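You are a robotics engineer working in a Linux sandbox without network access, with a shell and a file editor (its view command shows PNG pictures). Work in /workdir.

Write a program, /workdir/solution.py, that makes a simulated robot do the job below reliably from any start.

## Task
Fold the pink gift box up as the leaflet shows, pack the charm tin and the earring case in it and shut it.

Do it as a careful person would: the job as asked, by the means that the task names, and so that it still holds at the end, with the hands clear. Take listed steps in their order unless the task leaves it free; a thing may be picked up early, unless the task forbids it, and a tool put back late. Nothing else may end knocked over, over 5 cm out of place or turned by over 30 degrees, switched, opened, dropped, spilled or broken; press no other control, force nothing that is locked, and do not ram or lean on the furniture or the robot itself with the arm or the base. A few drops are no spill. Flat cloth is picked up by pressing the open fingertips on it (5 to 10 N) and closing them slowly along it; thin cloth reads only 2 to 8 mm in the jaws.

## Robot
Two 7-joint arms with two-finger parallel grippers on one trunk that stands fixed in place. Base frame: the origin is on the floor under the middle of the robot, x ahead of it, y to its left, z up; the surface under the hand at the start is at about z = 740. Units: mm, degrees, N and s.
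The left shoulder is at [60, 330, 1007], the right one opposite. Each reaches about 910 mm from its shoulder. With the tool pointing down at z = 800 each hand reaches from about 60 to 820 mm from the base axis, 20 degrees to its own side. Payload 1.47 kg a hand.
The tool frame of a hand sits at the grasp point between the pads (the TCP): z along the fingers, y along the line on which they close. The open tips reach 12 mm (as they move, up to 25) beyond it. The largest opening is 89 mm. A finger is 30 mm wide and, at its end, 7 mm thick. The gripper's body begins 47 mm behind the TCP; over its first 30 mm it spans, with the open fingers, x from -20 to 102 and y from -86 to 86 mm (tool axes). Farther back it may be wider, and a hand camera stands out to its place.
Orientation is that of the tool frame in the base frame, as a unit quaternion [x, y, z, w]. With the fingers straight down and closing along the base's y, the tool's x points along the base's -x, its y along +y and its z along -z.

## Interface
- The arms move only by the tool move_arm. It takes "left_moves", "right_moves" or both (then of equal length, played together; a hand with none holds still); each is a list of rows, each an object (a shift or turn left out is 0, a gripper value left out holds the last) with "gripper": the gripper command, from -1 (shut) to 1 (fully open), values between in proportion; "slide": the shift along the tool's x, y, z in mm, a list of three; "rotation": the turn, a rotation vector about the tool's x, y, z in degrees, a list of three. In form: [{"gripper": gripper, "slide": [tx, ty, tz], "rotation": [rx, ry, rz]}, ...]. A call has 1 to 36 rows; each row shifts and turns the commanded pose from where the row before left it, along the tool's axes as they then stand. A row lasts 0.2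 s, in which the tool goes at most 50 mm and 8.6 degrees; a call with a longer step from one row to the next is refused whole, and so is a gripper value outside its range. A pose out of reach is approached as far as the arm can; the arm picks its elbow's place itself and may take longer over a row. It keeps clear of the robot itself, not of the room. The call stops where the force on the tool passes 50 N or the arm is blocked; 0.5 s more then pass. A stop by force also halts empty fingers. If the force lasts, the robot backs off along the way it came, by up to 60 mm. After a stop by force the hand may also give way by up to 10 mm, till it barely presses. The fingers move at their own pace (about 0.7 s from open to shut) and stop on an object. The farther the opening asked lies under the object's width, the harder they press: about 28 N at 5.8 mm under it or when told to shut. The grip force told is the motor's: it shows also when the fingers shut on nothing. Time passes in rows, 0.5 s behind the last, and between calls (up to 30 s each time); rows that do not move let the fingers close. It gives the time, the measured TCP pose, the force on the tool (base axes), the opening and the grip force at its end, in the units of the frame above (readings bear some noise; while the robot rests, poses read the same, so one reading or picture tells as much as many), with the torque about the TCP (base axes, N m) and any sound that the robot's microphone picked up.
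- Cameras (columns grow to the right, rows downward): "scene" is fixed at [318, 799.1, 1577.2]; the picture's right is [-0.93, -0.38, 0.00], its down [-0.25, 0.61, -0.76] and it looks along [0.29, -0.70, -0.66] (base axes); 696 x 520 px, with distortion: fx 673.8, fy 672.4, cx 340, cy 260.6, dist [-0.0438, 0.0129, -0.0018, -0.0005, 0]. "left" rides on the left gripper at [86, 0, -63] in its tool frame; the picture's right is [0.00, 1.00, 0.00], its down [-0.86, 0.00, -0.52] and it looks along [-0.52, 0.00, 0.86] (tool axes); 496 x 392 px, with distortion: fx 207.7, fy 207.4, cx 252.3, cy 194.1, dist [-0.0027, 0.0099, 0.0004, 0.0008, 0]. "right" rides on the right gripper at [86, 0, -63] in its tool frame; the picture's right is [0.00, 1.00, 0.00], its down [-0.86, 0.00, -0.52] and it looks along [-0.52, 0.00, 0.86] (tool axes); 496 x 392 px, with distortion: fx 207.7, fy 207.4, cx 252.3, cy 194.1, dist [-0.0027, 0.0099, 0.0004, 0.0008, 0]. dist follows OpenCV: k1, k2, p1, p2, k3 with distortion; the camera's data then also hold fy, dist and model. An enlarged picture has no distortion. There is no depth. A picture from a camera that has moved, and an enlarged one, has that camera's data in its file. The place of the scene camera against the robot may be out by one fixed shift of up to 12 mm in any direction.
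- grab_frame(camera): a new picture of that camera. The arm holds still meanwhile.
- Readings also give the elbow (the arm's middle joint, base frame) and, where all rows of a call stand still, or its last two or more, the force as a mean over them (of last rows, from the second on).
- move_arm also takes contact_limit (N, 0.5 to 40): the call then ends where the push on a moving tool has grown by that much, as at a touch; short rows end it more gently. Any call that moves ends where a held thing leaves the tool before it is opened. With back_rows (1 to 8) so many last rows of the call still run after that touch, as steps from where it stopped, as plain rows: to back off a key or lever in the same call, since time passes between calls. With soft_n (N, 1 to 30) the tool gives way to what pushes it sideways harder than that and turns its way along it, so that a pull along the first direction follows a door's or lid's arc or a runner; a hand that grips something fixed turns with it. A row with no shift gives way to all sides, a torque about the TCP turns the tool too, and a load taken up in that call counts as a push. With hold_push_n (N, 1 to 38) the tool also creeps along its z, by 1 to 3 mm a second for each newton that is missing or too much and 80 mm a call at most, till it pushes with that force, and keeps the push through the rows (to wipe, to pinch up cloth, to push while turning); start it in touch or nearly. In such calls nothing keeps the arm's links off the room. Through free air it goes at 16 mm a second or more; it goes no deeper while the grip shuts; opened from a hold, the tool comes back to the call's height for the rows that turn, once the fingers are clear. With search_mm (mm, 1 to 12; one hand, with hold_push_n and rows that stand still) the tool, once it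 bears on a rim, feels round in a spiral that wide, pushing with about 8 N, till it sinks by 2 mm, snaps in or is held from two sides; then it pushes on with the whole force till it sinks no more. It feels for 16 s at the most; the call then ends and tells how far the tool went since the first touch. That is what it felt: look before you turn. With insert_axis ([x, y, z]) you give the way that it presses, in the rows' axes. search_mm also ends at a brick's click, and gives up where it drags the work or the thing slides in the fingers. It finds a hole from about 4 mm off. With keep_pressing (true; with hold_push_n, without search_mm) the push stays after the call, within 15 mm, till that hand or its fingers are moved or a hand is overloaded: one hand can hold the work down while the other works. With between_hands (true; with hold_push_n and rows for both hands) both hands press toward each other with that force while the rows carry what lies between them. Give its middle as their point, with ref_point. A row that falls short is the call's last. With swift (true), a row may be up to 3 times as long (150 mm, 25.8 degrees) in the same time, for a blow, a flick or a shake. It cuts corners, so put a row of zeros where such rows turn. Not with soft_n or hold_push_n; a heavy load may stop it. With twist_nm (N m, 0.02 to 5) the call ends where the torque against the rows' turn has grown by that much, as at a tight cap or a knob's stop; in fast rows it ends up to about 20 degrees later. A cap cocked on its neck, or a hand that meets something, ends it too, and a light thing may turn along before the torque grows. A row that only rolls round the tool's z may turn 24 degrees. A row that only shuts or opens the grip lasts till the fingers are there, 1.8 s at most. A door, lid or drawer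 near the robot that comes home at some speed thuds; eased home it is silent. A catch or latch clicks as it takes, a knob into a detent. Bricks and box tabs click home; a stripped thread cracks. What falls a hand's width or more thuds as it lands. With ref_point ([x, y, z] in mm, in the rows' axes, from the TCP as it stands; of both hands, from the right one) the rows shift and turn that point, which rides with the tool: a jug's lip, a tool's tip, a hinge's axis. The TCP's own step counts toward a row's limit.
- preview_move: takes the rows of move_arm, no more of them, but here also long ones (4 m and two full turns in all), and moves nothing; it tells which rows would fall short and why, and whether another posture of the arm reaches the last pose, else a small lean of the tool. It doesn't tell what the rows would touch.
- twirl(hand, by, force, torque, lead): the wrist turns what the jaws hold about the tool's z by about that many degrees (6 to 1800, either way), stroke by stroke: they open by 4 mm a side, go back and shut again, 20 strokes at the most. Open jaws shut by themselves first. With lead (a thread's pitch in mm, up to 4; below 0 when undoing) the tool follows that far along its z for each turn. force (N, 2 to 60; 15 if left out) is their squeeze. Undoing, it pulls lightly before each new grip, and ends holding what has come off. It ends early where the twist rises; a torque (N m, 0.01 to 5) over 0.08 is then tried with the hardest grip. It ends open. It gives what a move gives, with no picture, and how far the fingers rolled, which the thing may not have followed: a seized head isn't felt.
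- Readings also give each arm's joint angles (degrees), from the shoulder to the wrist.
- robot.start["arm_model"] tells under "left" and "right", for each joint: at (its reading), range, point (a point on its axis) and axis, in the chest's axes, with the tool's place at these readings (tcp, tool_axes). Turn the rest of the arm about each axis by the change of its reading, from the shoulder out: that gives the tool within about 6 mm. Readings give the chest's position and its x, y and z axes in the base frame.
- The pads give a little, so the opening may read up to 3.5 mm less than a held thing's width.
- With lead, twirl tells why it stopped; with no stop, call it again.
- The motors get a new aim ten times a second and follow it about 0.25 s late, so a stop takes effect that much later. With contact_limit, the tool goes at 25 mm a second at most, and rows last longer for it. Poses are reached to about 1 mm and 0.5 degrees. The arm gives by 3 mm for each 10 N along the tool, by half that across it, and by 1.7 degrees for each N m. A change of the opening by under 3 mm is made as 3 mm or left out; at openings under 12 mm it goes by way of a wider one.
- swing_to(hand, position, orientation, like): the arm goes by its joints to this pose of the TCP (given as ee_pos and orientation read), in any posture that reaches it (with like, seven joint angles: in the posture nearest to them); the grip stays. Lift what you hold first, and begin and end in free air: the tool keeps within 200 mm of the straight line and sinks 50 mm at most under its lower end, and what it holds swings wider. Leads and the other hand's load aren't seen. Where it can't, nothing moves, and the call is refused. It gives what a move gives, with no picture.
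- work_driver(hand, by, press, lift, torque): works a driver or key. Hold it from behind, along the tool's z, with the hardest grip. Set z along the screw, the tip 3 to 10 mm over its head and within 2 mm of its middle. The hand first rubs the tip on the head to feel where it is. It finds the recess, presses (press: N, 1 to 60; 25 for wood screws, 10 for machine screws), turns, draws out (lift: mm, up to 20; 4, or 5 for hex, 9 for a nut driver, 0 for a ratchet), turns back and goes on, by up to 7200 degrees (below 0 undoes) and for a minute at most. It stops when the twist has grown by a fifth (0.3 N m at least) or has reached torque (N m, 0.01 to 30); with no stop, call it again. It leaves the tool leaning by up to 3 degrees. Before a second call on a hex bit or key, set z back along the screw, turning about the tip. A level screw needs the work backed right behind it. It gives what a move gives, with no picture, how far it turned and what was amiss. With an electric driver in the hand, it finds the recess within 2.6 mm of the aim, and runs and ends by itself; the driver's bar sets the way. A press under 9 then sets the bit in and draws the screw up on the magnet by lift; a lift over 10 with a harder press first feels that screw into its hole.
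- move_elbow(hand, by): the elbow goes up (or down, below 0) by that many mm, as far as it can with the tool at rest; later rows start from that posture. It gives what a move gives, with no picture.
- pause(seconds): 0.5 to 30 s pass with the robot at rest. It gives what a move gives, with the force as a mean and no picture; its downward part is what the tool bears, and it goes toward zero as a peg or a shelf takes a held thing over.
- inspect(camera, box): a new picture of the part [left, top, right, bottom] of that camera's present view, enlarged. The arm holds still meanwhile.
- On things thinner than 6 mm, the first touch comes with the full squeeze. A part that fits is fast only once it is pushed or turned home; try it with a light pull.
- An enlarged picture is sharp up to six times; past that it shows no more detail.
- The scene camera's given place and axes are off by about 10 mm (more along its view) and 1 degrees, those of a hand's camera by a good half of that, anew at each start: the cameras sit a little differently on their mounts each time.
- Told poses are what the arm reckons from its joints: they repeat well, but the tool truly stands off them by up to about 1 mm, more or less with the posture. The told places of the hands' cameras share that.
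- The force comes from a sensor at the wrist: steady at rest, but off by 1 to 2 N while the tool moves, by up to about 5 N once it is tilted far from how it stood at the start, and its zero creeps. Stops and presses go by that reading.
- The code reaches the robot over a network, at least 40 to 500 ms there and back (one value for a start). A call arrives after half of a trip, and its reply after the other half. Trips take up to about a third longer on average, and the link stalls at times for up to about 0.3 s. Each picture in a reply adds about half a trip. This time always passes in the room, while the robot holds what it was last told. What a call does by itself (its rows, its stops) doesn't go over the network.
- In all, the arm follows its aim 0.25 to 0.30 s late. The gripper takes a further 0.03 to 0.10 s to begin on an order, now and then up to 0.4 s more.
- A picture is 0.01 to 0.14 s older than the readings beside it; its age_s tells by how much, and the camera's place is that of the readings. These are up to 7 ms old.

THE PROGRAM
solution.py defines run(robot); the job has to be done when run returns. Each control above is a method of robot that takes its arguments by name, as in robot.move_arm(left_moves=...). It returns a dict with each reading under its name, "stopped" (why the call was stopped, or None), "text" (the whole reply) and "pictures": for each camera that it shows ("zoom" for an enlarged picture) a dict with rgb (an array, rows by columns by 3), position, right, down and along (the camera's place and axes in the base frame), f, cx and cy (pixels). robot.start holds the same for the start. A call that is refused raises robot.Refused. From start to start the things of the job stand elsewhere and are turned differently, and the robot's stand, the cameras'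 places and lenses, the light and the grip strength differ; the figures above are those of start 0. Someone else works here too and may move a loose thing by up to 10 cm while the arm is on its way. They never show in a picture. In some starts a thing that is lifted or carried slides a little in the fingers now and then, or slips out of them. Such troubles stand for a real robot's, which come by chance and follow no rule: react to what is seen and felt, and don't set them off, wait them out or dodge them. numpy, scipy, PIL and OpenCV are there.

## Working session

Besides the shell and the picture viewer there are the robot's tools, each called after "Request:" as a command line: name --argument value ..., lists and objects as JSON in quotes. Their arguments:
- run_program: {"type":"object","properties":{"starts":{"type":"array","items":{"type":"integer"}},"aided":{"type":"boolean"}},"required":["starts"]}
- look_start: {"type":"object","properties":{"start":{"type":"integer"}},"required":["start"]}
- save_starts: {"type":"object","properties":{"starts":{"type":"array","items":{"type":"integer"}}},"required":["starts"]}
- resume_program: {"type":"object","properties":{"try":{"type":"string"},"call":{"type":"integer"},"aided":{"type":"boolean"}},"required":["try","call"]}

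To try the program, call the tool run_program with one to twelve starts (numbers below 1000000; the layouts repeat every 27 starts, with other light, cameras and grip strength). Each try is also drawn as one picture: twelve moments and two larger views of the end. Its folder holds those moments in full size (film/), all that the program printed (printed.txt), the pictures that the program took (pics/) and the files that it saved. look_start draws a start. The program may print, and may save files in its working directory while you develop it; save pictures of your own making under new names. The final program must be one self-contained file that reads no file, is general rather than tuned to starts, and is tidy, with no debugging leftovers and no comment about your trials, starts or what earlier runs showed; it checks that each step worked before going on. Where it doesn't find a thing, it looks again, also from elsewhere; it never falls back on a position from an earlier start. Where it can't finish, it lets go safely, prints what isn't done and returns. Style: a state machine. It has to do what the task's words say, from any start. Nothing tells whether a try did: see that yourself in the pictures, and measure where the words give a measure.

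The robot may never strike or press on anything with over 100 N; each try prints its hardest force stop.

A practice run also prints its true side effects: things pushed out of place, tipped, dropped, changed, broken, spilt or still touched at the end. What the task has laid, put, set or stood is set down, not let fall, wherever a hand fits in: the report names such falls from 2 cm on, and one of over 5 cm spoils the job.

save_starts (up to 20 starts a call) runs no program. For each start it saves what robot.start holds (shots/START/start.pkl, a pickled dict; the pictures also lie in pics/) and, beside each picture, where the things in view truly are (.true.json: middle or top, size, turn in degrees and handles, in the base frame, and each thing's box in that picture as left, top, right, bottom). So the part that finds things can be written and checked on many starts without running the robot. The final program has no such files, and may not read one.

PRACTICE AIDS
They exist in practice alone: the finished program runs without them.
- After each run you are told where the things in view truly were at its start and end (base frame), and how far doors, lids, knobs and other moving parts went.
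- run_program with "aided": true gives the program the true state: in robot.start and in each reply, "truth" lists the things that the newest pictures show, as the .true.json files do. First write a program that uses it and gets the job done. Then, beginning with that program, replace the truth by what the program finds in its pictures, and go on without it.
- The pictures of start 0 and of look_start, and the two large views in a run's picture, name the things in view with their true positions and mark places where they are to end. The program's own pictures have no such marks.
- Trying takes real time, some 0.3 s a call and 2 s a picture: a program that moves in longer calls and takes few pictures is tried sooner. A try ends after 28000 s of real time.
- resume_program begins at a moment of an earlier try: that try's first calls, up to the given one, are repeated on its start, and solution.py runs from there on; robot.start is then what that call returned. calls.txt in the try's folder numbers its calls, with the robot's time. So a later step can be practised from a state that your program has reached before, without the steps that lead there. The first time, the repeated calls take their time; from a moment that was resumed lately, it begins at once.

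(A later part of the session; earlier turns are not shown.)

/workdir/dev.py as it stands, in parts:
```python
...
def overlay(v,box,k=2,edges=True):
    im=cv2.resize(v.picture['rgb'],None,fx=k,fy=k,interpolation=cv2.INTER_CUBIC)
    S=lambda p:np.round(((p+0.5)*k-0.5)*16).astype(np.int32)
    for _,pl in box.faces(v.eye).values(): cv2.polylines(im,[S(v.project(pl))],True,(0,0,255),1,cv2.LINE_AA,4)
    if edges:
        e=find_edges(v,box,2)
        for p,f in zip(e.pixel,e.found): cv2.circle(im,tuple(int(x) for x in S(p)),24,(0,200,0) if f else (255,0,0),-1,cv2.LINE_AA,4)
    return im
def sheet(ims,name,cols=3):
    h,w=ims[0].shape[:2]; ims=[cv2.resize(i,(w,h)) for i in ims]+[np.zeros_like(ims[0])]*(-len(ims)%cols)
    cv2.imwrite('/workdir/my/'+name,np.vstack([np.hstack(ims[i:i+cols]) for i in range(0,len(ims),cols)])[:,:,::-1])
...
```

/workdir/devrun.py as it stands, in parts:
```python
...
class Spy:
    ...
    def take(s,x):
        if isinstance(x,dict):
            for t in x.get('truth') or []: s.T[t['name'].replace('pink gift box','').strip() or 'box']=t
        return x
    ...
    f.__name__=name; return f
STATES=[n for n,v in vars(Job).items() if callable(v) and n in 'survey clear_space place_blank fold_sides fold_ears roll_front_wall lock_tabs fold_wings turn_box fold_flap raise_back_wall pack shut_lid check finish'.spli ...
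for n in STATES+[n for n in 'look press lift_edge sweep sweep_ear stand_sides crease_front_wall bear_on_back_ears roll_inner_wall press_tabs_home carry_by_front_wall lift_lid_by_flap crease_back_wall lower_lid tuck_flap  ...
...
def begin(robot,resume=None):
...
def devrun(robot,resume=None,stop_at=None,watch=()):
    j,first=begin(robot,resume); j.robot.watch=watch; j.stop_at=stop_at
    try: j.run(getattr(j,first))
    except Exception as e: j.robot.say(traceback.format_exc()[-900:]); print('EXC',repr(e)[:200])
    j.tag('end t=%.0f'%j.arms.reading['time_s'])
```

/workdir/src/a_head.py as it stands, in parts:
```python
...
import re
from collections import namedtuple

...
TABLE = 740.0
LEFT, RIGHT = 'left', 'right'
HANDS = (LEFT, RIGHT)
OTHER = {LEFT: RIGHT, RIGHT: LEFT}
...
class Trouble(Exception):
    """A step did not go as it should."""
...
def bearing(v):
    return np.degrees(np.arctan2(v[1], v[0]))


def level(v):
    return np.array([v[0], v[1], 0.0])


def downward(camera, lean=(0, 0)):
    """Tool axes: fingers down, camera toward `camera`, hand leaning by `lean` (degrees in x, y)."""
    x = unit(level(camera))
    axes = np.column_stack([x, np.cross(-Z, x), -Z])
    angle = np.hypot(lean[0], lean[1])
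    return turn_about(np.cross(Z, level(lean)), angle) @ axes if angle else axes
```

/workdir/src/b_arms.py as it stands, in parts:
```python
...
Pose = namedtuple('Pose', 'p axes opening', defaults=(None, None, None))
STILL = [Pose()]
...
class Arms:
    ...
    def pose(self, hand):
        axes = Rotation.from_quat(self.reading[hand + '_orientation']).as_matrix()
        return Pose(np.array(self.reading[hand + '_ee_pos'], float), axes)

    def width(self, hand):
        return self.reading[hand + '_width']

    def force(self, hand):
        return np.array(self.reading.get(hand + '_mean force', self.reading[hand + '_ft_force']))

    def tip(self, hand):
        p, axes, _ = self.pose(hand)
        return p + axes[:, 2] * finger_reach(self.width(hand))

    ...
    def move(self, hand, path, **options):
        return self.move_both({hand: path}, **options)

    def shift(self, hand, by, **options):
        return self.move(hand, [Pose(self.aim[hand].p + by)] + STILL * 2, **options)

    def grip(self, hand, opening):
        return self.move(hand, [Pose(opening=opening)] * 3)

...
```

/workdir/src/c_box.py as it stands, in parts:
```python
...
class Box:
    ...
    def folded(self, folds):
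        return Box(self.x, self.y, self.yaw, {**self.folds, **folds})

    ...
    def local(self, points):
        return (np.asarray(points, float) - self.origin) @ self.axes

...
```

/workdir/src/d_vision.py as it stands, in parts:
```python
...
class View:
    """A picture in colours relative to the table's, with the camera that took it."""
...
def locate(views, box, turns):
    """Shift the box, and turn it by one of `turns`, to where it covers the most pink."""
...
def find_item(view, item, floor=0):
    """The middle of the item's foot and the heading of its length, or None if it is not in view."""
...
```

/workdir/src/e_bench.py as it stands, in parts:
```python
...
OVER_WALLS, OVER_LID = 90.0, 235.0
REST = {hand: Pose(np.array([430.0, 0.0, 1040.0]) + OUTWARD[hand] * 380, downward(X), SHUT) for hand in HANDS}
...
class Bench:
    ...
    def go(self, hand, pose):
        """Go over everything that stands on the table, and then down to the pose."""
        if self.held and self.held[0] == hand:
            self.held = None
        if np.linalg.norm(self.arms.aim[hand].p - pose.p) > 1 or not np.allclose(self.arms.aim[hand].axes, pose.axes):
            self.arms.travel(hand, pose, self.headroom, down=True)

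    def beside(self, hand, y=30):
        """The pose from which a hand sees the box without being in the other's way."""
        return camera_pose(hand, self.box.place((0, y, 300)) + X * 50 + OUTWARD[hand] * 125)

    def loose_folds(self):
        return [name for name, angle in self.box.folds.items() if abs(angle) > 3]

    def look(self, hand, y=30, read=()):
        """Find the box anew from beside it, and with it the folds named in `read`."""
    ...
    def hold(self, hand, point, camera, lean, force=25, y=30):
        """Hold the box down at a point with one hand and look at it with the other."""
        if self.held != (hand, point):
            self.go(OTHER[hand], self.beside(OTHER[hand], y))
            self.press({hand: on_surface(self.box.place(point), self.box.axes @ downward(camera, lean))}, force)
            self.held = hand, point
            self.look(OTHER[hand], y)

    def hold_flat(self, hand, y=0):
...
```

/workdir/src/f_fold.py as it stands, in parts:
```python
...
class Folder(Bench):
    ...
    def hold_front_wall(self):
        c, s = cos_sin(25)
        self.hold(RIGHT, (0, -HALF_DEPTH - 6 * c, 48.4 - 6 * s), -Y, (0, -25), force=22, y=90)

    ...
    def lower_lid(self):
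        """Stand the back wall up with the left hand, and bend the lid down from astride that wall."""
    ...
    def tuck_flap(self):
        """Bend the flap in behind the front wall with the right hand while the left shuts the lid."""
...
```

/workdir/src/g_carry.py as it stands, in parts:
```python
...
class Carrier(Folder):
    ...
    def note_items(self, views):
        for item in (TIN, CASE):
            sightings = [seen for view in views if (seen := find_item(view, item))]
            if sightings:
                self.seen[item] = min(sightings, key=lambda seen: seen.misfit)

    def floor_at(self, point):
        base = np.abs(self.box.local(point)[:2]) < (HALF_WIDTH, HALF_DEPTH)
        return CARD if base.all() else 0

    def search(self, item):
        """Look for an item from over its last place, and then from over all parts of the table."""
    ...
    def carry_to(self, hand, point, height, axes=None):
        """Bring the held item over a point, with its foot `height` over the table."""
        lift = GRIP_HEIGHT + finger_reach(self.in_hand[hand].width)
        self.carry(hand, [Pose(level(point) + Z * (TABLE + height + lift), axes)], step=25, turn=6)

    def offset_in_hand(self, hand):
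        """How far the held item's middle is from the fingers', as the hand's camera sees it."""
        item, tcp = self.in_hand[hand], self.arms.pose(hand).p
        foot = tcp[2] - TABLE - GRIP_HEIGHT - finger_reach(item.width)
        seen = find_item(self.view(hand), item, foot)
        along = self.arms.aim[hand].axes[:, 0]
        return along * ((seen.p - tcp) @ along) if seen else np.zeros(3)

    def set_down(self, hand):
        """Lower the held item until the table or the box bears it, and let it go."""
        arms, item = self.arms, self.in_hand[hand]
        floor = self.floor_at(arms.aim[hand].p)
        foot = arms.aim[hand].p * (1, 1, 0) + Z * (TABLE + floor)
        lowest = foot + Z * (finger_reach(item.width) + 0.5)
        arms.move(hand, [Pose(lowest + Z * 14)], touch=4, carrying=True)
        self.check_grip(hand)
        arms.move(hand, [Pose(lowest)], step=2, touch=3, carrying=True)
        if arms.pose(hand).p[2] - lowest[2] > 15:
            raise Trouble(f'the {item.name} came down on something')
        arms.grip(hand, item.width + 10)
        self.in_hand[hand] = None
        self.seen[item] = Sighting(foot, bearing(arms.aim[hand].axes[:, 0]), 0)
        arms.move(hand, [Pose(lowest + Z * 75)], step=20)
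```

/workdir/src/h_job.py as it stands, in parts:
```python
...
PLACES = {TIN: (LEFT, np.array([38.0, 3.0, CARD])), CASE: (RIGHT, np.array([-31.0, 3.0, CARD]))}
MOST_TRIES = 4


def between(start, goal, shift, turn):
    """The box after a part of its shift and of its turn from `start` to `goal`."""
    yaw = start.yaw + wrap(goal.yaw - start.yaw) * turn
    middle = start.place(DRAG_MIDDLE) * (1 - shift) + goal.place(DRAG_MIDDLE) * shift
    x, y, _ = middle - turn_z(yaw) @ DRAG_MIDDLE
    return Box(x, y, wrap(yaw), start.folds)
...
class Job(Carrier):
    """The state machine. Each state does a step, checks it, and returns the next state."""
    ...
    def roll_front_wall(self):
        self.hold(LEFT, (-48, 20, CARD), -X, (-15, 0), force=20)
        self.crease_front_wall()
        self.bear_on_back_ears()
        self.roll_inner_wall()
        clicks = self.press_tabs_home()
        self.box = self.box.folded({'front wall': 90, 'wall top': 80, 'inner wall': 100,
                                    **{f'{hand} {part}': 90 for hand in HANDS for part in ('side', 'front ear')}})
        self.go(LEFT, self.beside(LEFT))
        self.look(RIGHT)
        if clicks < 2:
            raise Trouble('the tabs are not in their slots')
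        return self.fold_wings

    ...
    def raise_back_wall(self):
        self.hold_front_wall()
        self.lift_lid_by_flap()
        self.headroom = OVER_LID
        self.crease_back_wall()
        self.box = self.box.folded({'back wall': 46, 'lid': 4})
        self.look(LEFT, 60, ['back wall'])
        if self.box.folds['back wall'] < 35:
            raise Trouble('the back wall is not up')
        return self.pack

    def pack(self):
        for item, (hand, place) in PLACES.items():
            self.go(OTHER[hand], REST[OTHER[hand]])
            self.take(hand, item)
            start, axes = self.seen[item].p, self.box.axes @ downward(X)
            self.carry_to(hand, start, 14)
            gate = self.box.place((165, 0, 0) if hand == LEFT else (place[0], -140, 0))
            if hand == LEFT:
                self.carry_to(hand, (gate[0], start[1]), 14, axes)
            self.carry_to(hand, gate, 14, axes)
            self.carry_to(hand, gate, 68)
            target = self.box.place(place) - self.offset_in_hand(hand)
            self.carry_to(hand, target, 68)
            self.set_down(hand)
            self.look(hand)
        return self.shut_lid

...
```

```bash
cd /workdir; python3 - <<'E'
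import re
def sub(f,a,b,n=1):
    s=open(f).read(); assert s.count(a)>=1,(f,a); open(f,'w').write(s.replace(a,b,n))
# bench
sub('src/e_bench.py','''            self.held = hand, point
            self.look(OTHER[hand], y)
''','''            pressed = self.box.place(point)
            self.look(OTHER[hand], y)
            if np.linalg.norm(self.box.place(point) - pressed) > 12:
                raise Trouble('the box has been moved')
            self.held = hand, point
''')
sub('src/e_bench.py','''    def beside(self''','''    def withdraw(self, hand):
        """Let go of any card, and draw the fingers out along their length."""
        arms = self.arms
        if arms.tip(hand)[2] < TABLE + self.headroom:
            if arms.grips(hand):
                arms.grip(hand, max(60, arms.width(hand) + 10))
            arms.shift(hand, arms.aim[hand].axes[:, 2] * -70, step=15)

    def beside(self''')
sub('src/b_arms.py','''    def force(self, hand):''','''    def grips(self, hand):
        return self.width(hand) > 1 and self.reading[hand + '_gripper_force'] > 5

    def force(self, hand):''')
# carry
sub('src/g_carry.py','''        for item in (TIN, CASE):
            sightings = [seen for view in views if (seen := find_item(view, item))]
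            if sightings:
                self.seen[item] = min(sightings, key=lambda seen: seen.misfit)
''','''        """Keep the newest clear sighting of each item."""
        for view in views:
            for item in (TIN, CASE):
                seen = find_item(view, item)
                if seen and seen.misfit < 10:
                    self.seen[item] = seen
''')
sub('src/g_carry.py','''        arms.grip(hand, item.width + 10)
        self.in_hand[hand] = None
        self.seen[item] = Sighting(foot, bearing(arms.aim[hand].axes[:, 0]), 0)
        arms.move(hand, [Pose(lowest + Z * 75)], step=20)
''','''        arms.grip(hand, item.width + 10)
        self.in_hand[hand] = None
        self.seen[item] = Sighting(foot, bearing(arms.aim[hand].axes[:, 0]), 0)
        arms.move(hand, [Pose(lowest + Z * 75), Pose(opening=item.width + 22)] + STILL, step=20)

    def let_go(self):
        """Set down what is still held, leave the box alone, and bring both hands to rest."""
        self.held = None
        for hand, item in self.in_hand.items():
            if item and self.arms.grips(hand):
                self.set_down(hand)
            elif item:
                self.seen[item] = self.seen[item]._replace(p=level(self.arms.tip(hand)) + Z * TABLE)
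            self.in_hand[hand] = None
        for hand in sorted(HANDS, key=lambda hand: self.arms.force(hand)[2]):
            self.withdraw(hand)
        for hand in HANDS:
            self.go(hand, REST[hand])
''')
s=open('src/h_job.py').read()
i=s.index('    def pack(self):')
s=s[:i]+'''    def is_packed(self, item):
        seen = self.seen[item]
        return (np.abs(self.box.local(seen.p)[:2] - (0, 3)) < (48, 24)).all() and seen.misfit < 12

    def pack(self, item):
        """Carry an item low over the table to the box, and over the wall to its place."""
        hand, place = PLACES[item]
        if self.is_packed(item):
            return
        self.go(OTHER[hand], REST[OTHER[hand]])
        self.take(hand, item)
        start, axes = self.seen[item].p, self.box.axes @ downward(X)
        gate = self.box.place((165, 0, 0) if hand == LEFT else (place[0], -140, 0))
        if not self.floor_at(start):
            self.carry_to(hand, start, 14)
            if hand == LEFT:
                self.carry_to(hand, (gate[0], start[1]), 14, axes)
            self.carry_to(hand, gate, 14, axes)
        self.carry_to(hand, self.arms.aim[hand].p, 66)
        self.carry_to(hand, self.box.place(place) - self.offset_in_hand(hand), 66, axes)
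        self.set_down(hand)
        seen = find_item(self.view(hand), item, CARD)
        self.look(hand)
        if seen:
            self.seen[item] = seen
        else:
            self.search(item)
        if not self.is_packed(item):
            raise Trouble(f'the {item.name} does not lie in the box')

    def pack_tin(self):
        self.pack(TIN)
        return self.pack_case

    def pack_case(self):
        self.pack(CASE)
        return self.shut_lid

    def shut_lid(self):
        self.hold_front_wall()
        self.lower_lid()
        self.tuck_flap()
        self.headroom = OVER_WALLS
        self.box = self.box.folded({'back wall': 89, 'lid': 92, 'flap': 88})
        self.go(RIGHT, REST[RIGHT])
        self.look(LEFT, 0, ['lid'])
        self.go(LEFT, REST[LEFT])
        return None

    def recover(self):
        """Let go, and find the box and any item that was lost."""
        lost = [item for item in self.in_hand.values() if item]
        self.let_go()
        if self.folding_place:
            self.box = locate([self.view(hand) for hand in HANDS], self.box, np.arange(-45, 46, 5))
            self.look(LEFT if self.box.y > 0 else RIGHT, read=self.loose_folds())
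            for item in lost:
                self.search(item)

    def run(self, state):
        """Step through the states; one that meets trouble is tried again from a safe pose."""
        troubles, upset = Counter(), False
        while state and troubles[state] < MOST_TRIES:
            try:
                if upset:
                    self.recover()
                state, upset = state(), False
            except (Trouble, self.robot.Refused) as trouble:
                print(f'{state.__name__}: {trouble}')
                troubles[state] += 1
                upset = True
        if state:
            self.give_up(state)

    def give_up(self, state):
        names = [name for name, _ in STEPS]
        print('Not done:', '; '.join(step for _, step in STEPS[names.index(state.__name__):]))
        try:
            self.let_go()
        except (Trouble, self.robot.Refused) as trouble:
            print('The hands may not be clear:', trouble)


def run(robot):
    job = Job(robot)
    job.run(job.survey)
'''
s=s.replace('''MOST_TRIES = 4
''','''MOST_TRIES = 4
STEPS = (('survey', 'finding the blank'), ('clear_space', 'making room'), ('place_blank', 'placing the blank'),
         ('fold_sides', 'folding the sides'), ('fold_ears', 'folding the ears'),
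         ('roll_front_wall', 'locking the front wall'), ('fold_wings', "folding the lid's wings"),
         ('turn_box', 'turning the box'), ('fold_flap', 'folding the flap'),
         ('raise_back_wall', 'raising the back wall'), ('pack_tin', 'packing the charm tin'),
         ('pack_case', 'packing the earring case'), ('shut_lid', 'shutting the lid'))
''')
s=s.replace("'wall top': 80, 'inner wall': 100","'wall top': 90, 'inner wall': 90")
s=s.replace("{'back wall': 46, 'lid': 4}","{'back wall': 38, 'lid': 3}").replace("['back wall'] < 35","['back wall'] < 22").replace("return self.pack\n","return self.pack_tin\n")
open('src/h_job.py','w').write(s)
sub('src/a_head.py','import namedtuple','import Counter, namedtuple')
sub('devrun.py',"raise_back_wall pack shut_lid","raise_back_wall pack_tin pack_case shut_lid")
sub('devrun.py',"    j,first=begin(robot,resume); j.robot.watch","    j,first=begin(robot,resume); first={'pack':'pack_tin'}.get(first,first); j.robot.watch")
E
cat > solution.py <<'E'
exec(open('/workdir/devrun.py').read())
def run(robot): devrun(robot,resume='012_216',watch=['lower_lid','tuck_flap'])
E
python3 -c "exec(open('/workdir/devrun.py').read())"
```

```text
(no output)
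```

Request:
resume_program --try "runs/055_start21" --call 216 --aided true

```text
start 21: the program ran to its end; ended at 686 s after 83 calls; force stops 0; side effects: none; picture: runs/056_start21/film.png
truly, at the start (base frame, mm): pink gift box middle [529.0, 27.0, 741.0], turned -97.0 degrees; charm tin middle [531.0, 275.0, 748.0], turned 51.0 degrees; pink gift box inside top [531.0, 27.0, 743.0], turned -97.0 degrees; earring case middle [484.0, -339.0, 748.0], turned -147.0 degrees; pink gift box left front ear middle [451.0, 144.0, 741.0], turned to -0.0 degrees (shut 90.0, open 0.0); pink gift box right front ear middle [424.0, -68.0, 741.0], turned to -0.0 degrees (shut 90.0, open 0.0); pink gift box left side middle [543.0, 133.0, 741.0], turned to -0.0 degrees (shut 90.0, open 0.0); pink gift box wall top middle [409.0, 42.0, 741.0], turned to -0.0 degrees (shut 90.0, open 0.0); pink gift box right side middle [516.0, -80.0, 741.0], turned to -0.0 degrees (shut 90.0, open 0.0); pink gift box front wall middle [438.0, 38.0, 741.0], turned to -0.0 degrees (shut 90.0, open 0.0); pink gift box inner wall middle [381.0, 45.0, 741.0], turned to -0.0 degrees (shut 90.0, open 0.0); pink gift box right back ear middle [607.0, -91.0, 741.0], turned to 0.0 degrees (shut 90.0, open 0.0); pink gift box left back ear middle [634.0, 121.0, 741.0], turned to 0.0 degrees (shut 90.0, open 0.0); pink gift box back wall middle [621.0, 15.0, 741.0], turned to -0.0 degrees (shut 90.0, open 0.0); pink gift box right lid wing middle [698.0, -91.0, 741.0], turned to 0.0 degrees (shut 90.0, open 0.0); pink gift box left lid wing middle [722.0, 99.0, 741.0], turned to 0.0 degrees (shut 90.0, open 0.0)
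truly, at the end (base frame, mm): pink gift box inside top [503.0, -18.0, 743.0], turned 0.0 degrees; pink gift box wall top middle [503.0, -84.0, 792.0], turned to 90.5 degrees (shut 90.0, open 0.0); pink gift box front wall middle [503.0, -87.0, 767.0], turned to 89.4 degrees (shut 90.0, open 0.0); pink gift box inner wall middle [503.0, -80.0, 767.0], turned to 88.7 degrees (shut 90.0, open 0.0); pink gift box lid flap middle [503.0, -75.0, 765.0], turned to 84.6 degrees (shut 90.0, open 0.0); pink gift box back wall middle [503.0, 47.0, 767.0], turned to 87.7 degrees (shut 90.0, open 0.0); pink gift box lid middle [503.0, -13.0, 789.0], turned to 95.1 degrees (shut 90.0, open 0.0)
truly, parts that move: pink gift box left front ear turns from 90 (shut) to 0 (open) degrees: -0 at the start, -0 to 90 on the way, 89.6 at the end; pink gift box right front ear turns from 90 (shut) to 0 (open) degrees: -0 at the start, -0 to 90 on the way, 89.6 at the end; pink gift box left side turns from 90 (shut) to 0 (open) degrees: -0 at the start, -0 to 92 on the way, 90.9 at the end; pink gift box wall top turns from 90 (shut) to 0 (open) degrees: -0 at the start, -0 to 97.7 on the way, 90.5 at the end; pink gift box right side turns from 90 (shut) to 0 (open) degrees: -0 at the start, -0 to 92 on the way, 90.9 at the end; pink gift box front wall turns from 90 (shut) to 0 (open) degrees: -0 at the start, -0 to 90.5 on the way, 89.4 at the end; pink gift box inner wall turns from 90 (shut) to 0 (open) degrees: -0 at the start, -0 to 110.4 on the way, 88.7 at the end; pink gift box right back ear turns from 90 (shut) to 0 (open) degrees: 0 at the start, 0 to 90.8 on the way, 89.5 at the end
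log 013
pack_tin: the charm tin is not in the fingers
shut_lid: a hand met something on its way down
```

```bash
cd /workdir; sed 's/true \[[^]]*\]//' logs/013.txt | sed -E 's/ (FW|WT|IW|RS|LS|RFE|LFE|RBE|LBE)=[0-9-]+\/[0-9-]+//g' | cut -c1-250
```

```text
222 take[('charm', array([549.9, 379.3]), 3.7, [551.0, 380.0, 749.0]), ('earri', array([ 484. , -339.4]), 1.3, [484.0, -339.0, 748.0])] l[ 44.  399.7   3.2] F[-0.3 -0.8  0.3] oF[-0.2 -0.6 -0.6] w49.1 |  0.0 err[1.6 0.9] 0.2 BW=32/36 F=60/62 RW=91/92 
224    stop stopped in row 6 (left hand): the held thing left the tool; 
224 pack_tin TROUBLE the charm tin is not in the fingers |  0.0 err[1.6 0.9] 0.2 BW=32/36 F=60/62 RW=91/92 LW=92/95
231 look 0.73 |  0.0 err[-0.5 17.6] 0.1 BW=32/42 F=60/53 RW=91/93 LW=92/103
233 search |  0.0 err[-0.5 17.6] 0.1 BW=32/42 F=60/53 RW=91/93 LW=92/103
233 recover |  0.0 err[-0.5 17.6] 0.1 BW=32/42 F=60/53 RW=91/93 LW=92/103
238 take[('earri', array([ 484. , -339.4]), 1.3, [484.0, -339.0, 748.0]), ('charm', array([672.2, 365.4]), 3.7, [673.0, 365.0, 749.0])] l[168.8 368.2   4.5] F[-0.3 -0.6  0.2] oF[-0.6 -0.8 -0.3] w49.7 |  0.0 err[-0.5 17.6] 0.1 BW=32/42 F=60/53 RW=91/9
243 offset_in_hand[-0.6 -0.   0. ] l[164.3  -0.5  69.7] F[-0.5 -0.6 -0.1] oF[-0.4 -0.7 -0.6] w49.7 |  0.0 err[-0.5 17.6] 0.1 BW=32/42 F=60/53 RW=91/93 LW=92/103
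246    stop stopped in row 7 (left hand): the force on the tool changed 
248 set_down[('earri', array([ 484. , -339.4]), 1.3, [484.0, -339.0, 748.0]), ('charm', array([542.1,  -0.4]), 0, [543.0, 0.0, 751.0])] l[38.6  3.3 82.4] F[-0.3 -0.7  0. ] oF[-0.5 -0.6 -0.9] w71.5 |  1.0 err[-1.5 16.6] -0.9 BW=32/42 F=60/53 RW=91/93 
251 look 0.72 |  1.0 err[-3.4 17.9] -0.2 BW=32/43 F=60/51 RW=91/90 LW=92/105
251 == pack_tin -> pack_case |  1.0 err[-3.4 17.9] -0.2 BW=32/43 F=60/51 RW=91/90 LW=92/105
257 take[('earri', array([ 482.5, -337.4]), 4.9, [483.0, -340.0, 749.0]), ('charm', array([541.5,   0.7]), 4.9, [543.0, 0.0, 751.0])] r[ -24.3 -334.6    3.4] F[-0.5 -0.7 -0.9] oF[-0.3 -0.5  0.1] w45.2 |  1.0 err[-3.4 17.9] -0.2 BW=32/43 F=60/51 RW=91
261 offset_in_hand[0. 0. 0.] r[ -31.5 -139.7   69.4] F[ 0.1 -0.7 -0.8] oF[-0.2 -0.9  0.1] w45.2 |  1.0 err[-3.4 17.9] -0.2 BW=32/43 F=60/51 RW=91/90 LW=92/105
264    stop stopped in row 7 (right hand): the force on the tool changed
266 set_down[('earri', array([470.3,   0.4]), 0, [472.0, 1.0, 751.0]), ('charm', array([541.5,   0.7]), 4.9, [543.0, 1.0, 751.0])] r[-31.    2.3  82.5] F[-0.2 -0.4 -0.8] oF[-0.1 -0.6  0.1] w68.4 |  0.0 err[-3.4 16.9] 0.8 BW=32/43 F=60/51 RW=91/90 LW=
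269 look 0.75 |  0.0 err[-1.1 20.6] 0.5 BW=32/51 F=60/51 RW=91/91 LW=92/108
269 == pack_case -> shut_lid |  0.0 err[-1.1 20.6] 0.5 BW=32/51 F=60/51 RW=91/91 LW=92/108
272    stop stopped in row 3 (right hand): the force on the tool changed
272 press TROUBLE a hand met something on its way down |  0.0 err[-1.1 20.6] 0.5 BW=32/51 F=60/51 RW=91/91 LW=92/108
272 shut_lid TROUBLE a hand met something on its way down |  0.0 err[-1.1 20.6] 0.5 BW=32/51 F=60/51 RW=91/91 LW=92/108
280 look 0.90 |  0.0 err[-0.4  2.4] 0.4 BW=32/31 F=60/48 RW=91/91 LW=92/93
280 recover |  0.0 err[-0.4  2.4] 0.4 BW=32/31 F=60/48 RW=91/91 LW=92/93
284 press r[ -0.7 -72.   51.3] F[-3.4 -2.1 19.6] oF[-0.4 -0.8 -0.3] w0.0 |  0.0 err[-0.4  2.4] 0.4 BW=32/31 F=60/48 RW=91/91 LW=92/93
285 look 0.87 |  0.0 err[-0.6  3.5] 0.4 BW=32/32 F=60/54 RW=91/91 LW=92/92
286   . g17 l[ -0.6 227.   26. ] F[-0.4 -1.1  0.2] oF[-2.8 -1.8 19.3] w0.0 |  0.0 err[-0.7  2.5] 0.4 BW=32/32 F=60/54 RW=91/91 LW=92/92
287   . g17 l[ 0.  29.4 93.2] F[-0.  -0.2  2.1] oF[-2.6 -2.  19.1] w0.0 |  0.0 err[-0.7  2.5] 0.4 BW=90/32 LID=41/1 F=60/54 RW=91/91 LW=92/92
288   . g0 l[ 0.3 43.7 63. ] F[-0.5  0.5  1.1] oF[-1.6 -1.3 19.1] w64.7 |  0.0 err[-0.7  2.5] 0.4 BW=90/32 LID=55/1 F=60/54 RW=91/91 LW=92/92
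288 lower_lid l[ 0.3 43.7 63. ] F[-0.5  0.5  1.1] oF[-1.6 -1.3 19.1] w64.7 |  0.0 err[-0.7  2.5] 0.4 BW=90/32 LID=55/1 F=60/54 RW=91/91 LW=92/92
289   . g17 r[ -0.3 -81.2 115.8] F[-0.  -0.7 -0.8] oF[-1.  -0.5  1.8] w0.0 |  0.0 err[-0.6  4.5] 0.4 BW=90/32 LID=54/1 F=60/54 RW=91/91 LW=92/92
290   . g15 l[ 1.2 41.9 52.4] F[-1.   2.2  3.4] oF[ 0.6 -2.9 -0.1] w71.2 |  0.0 err[-0.7 -1.5] 0.4 BW=90/32 LID=66/1 F=106/54 RW=91/91 LW=92/92
291    stop stopped in row 3 (left hand): the held thing left the tool; 
291   . g15 l[ 0.9 40.2 49.9] F[-0.3  0.7  1.6] oF[-0.1 -3.1 -0.3] w67.1 |  1.0 err[-0.7  0.5] -0.6 BW=90/32 LID=74/1 F=102/54 RW=91/91 LW=92/92
292   . g15 l[ 0.9 40.1 49.7] F[-0.6  1.8  5.4] oF[-0.1 -3.6 -1. ] w68.4 |  1.0 err[-0.7  0.5] -0.6 BW=89/32 LID=75/1 F=105/54 RW=91/91 LW=92/92
293   . g18 r[ -0.2 -97.9  66.4] F[-0.  -0.6 -0.6] oF[ 0.4 -0.4  2.6] w0.0 |  1.0 err[-0.7  0.5] -0.6 BW=89/32 LID=77/1 F=97/54 RW=91/91 LW=92/92
294   . g0 l[ 0.3 38.4 41.7] F[-0.5 -0.7  0.5] oF[-0.2 -0.5 -0.7] w61.9 |  0.0 err[1.4 4.4] 0.4 BW=88/32 LID=95/1 F=85/54 RW=91/91 LW=92/92
295   . g0 l[  0.2  43.9 102.2] F[-0.3 -0.7  0.2] oF[-0.2 -0.6 -0.5] w61.9 |  0.0 err[1.4 4.4] 0.4 BW=88/32 LID=95/1 F=85/54 RW=91/91 LW=92/92
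295 tuck_flap l[  0.2  43.9 102.2] F[-0.3 -0.7  0.2] oF[-0.2 -0.6 -0.5] w61.9 |  0.0 err[1.4 4.4] 0.4 BW=88/32 LID=95/1 F=85/54 RW=91/91 LW=92/92
298 look 0.84 |  0.0 err[-0.3  1.6] 0.2 BW=88/89 LID=95/90 F=85/88 RW=91/91 LW=92/92
299 == shut_lid -> END |  0.0 err[-0.3  1.6] 0.2 BW=88/89 LID=95/90 F=85/88 RW=91/91 LW=92/92
299 end t=686 |  0.0 err[-0.3  1.6] 0.2 BW=88/89 LID=95/90 F=85/88 RW=91/91 LW=92/92
```

View /workdir/runs/056_start21/film.png

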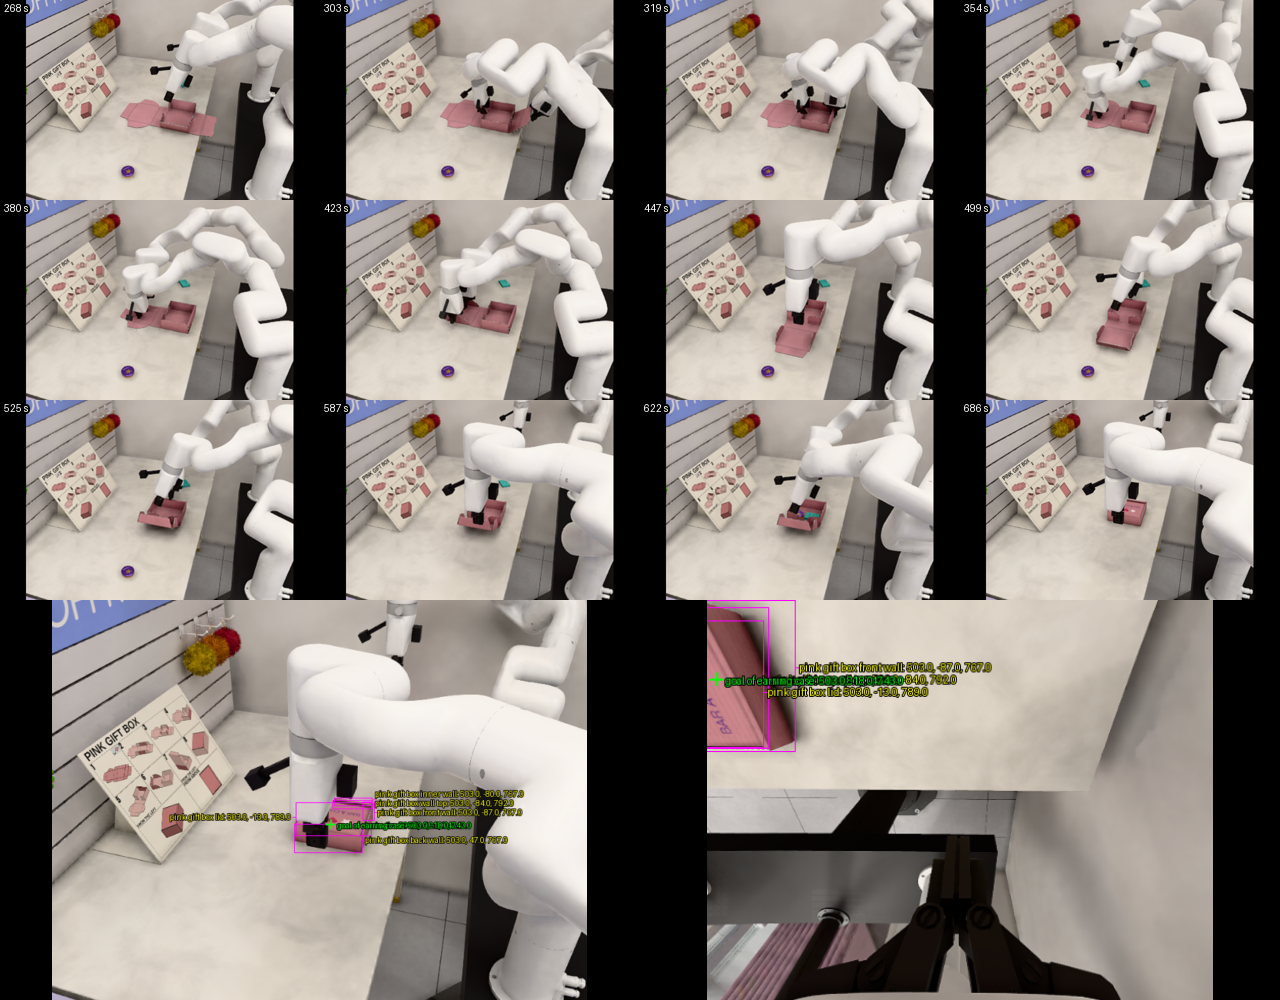

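```bash
cd /workdir; cat dev.py; ls runs/056_start21/pics | grep -v json | tr '\n' ' '; sed -n '225,236p' runs/056_start21/calls.txt | cut -c1-100; cat mont.py
```

```text
import pickle,json,time,glob
for f in sorted(glob.glob('/workdir/src/[a-d]_*.py')): exec(open(f).read())
np.set_printoptions(precision=2,suppress=True,linewidth=160)
def overlay(v,box,k=2,edges=True):
    im=cv2.resize(v.picture['rgb'],None,fx=k,fy=k,interpolation=cv2.INTER_CUBIC)
    S=lambda p:np.round(((p+0.5)*k-0.5)*16).astype(np.int32)
    for _,pl in box.faces(v.eye).values(): cv2.polylines(im,[S(v.project(pl))],True,(0,0,255),1,cv2.LINE_AA,4)
    if edges:
        e=find_edges(v,box,2)
        for p,f in zip(e.pixel,e.found): cv2.circle(im,tuple(int(x) for x in S(p)),24,(0,200,0) if f else (255,0,0),-1,cv2.LINE_AA,4)
    return im
def sheet(ims,name,cols=3):
    h,w=ims[0].shape[:2]; ims=[cv2.resize(i,(w,h)) for i in ims]+[np.zeros_like(ims[0])]*(-len(ims)%cols)
    cv2.imwrite('/workdir/my/'+name,np.vstack([np.hstack(ims[i:i+cols]) for i in range(0,len(ims),cols)])[:,:,::-1])
def truth(s):
    T={}
    for c in('scene','left','right'):
        for t in json.load(open(f'/workdir/shots/{s}/pics/000_{c}.true.json'))['things']: T[t['name']]=t
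    return T
262_left.png 265_left.png 274_left.png 275_right.png 277_left.png 280_left.png 282_left.png 290_left.png 296_left.png 298_left.png 302_right.png 309_right.png 315_right.png 317_right.png 326_left.png 327_right.png 329_left.png 334_left.png 348_left.png 225 543.5 s move_arm
226 546.8 s move_arm
227 548.2 s move_arm
228 548.3 s grab_frame
229 548.5 s grab_frame
230 551.3 s move_arm
231 551.4 s grab_frame
232 555.2 s move_arm
233 555.3 s grab_frame
234 558.0 s move_arm
235 558.0 s grab_frame
236 559.1 s move_arm
import sys
from PIL import Image
out,cols,*fs=sys.argv[1:]; cols=int(cols); ims=[Image.open(f).convert('RGB') for f in fs]
w=max(i.width for i in ims);h=max(i.height for i in ims)
c=Image.new('RGB',(w*cols,h*((len(ims)+cols-1)//cols)))
for k,i in enumerate(ims): c.paste(i,(k%cols*w,k//cols*h))
if c.width>1600: c=c.resize((1600,c.height*1600//c.width))
c.save('my/'+out+'.png')
```

```bash
cd /workdir; cat runs/056_start21/pics/277_left.json | head -c 900; echo; cat >> dev.py <<'E'
def load(run,name,mount=np.zeros(6)):
    p=json.load(open(f'/workdir/runs/{run}/pics/{name}.json'))
    p={k:(np.array(v) if isinstance(v,list) else v) for k,v in p.items()}
    p['rgb']=cv2.imread(f'/workdir/runs/{run}/pics/{name}.png')[:,:,::-1].copy()
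    return View(name.split('_')[1],p,mount)
E
cat > /tmp/a.py <<'E'
exec(open('/workdir/dev.py').read())
st,d,*_=pickle.load(open('/workdir/state/012_216.pkl','rb'))
m=d['mounts']; box=Box(*d['box'][1:]); print(box.x,box.y,box.yaw)
true=Box(503,-18,0,box.folds).folded({'back wall':32,'lid':0,'wall top':90,'inner wall':90,'front wall':90})
ims=[]
for n in ('277_left','298_left','317_right','329_left'):
    v=load('056_start21',n,m[n.split('_')[1]])
    loose=[k for k,a in true.folds.items() if abs(a)>3]
    b,sh=fit([v],true,loose); print(n,b.x,b.y,b.yaw,sh,{k:round(a) for k,a in b.folds.items()})
    ims.append(overlay(v,b))
sheet(ims,'a.png',2)
E
python3 /tmp/a.py
```

```text
{"position": [556.0, 164.1, 1040.1], "right": [0.0015, -1.0, 0.0011], "down": [-0.9746, -0.0012, 0.2242], "along": [-0.2242, -0.0015, -0.9746], "f": 207.7, "cx": 252.3, "cy": 194.1, "fy": 207.4, "dist": [-0.0027, 0.0099, 0.0004, 0.0008, 0], "model": "radial", "age_s": 0.045}
505.612405756221 -20.083669490800123 0.15953549457503868
277_left 503.86752521229363 -19.450034820533546 0.058924520903218536 0.8594377510040161 {'base': 0, 'front wall': 86, 'wall top': 90, 'inner wall': 90, 'back wall': 32, 'lid': 0, 'flap': 63, 'right side': 91, 'right wing': 90, 'right front ear': 90, 'right back ear': 88, 'left side': 91, 'left wing': 91, 'left front ear': 90, 'left back ear': 91}
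298_left 504.5632913721406 -19.03323399924362 0.807947341928525 0.9506726457399103 {'base': 0, 'front wall': 86, 'wall top': 93, 'inner wall': 90, 'back wall': 32, 'lid': 0, 'flap': 61, 'right side': 91, 'right wing': 91, 'right front ear': 90, 'right back ear': 88, 'left side': 90, 'left wing': 90, 'left front ear': 90, 'left back ear': 92}
317_right 505.0313849103054 -18.582254619245692 0.3456359584442623 0.8870967741935484 {'base': 0, 'front wall': 90, 'wall top': 90, 'inner wall': 90, 'back wall': 32, 'lid': 0, 'flap': 62, 'right side': 91, 'right wing': 91, 'right front ear': 90, 'right back ear': 88, 'left side': 91, 'left wing': 93, 'left front ear': 90, 'left back ear': 90}
329_left 505.3535740442436 -17.468564976580076 0.6835239420600487 0.9135135135135135 {'base': 0, 'front wall': 93, 'wall top': 90, 'inner wall': 90, 'back wall': 32, 'lid': 0, 'flap': 63, 'right side': 92, 'right wing': 91, 'right front ear': 90, 'right back ear': 88, 'left side': 89, 'left wing': 93, 'left front ear': 90, 'left back ear': 91}
```

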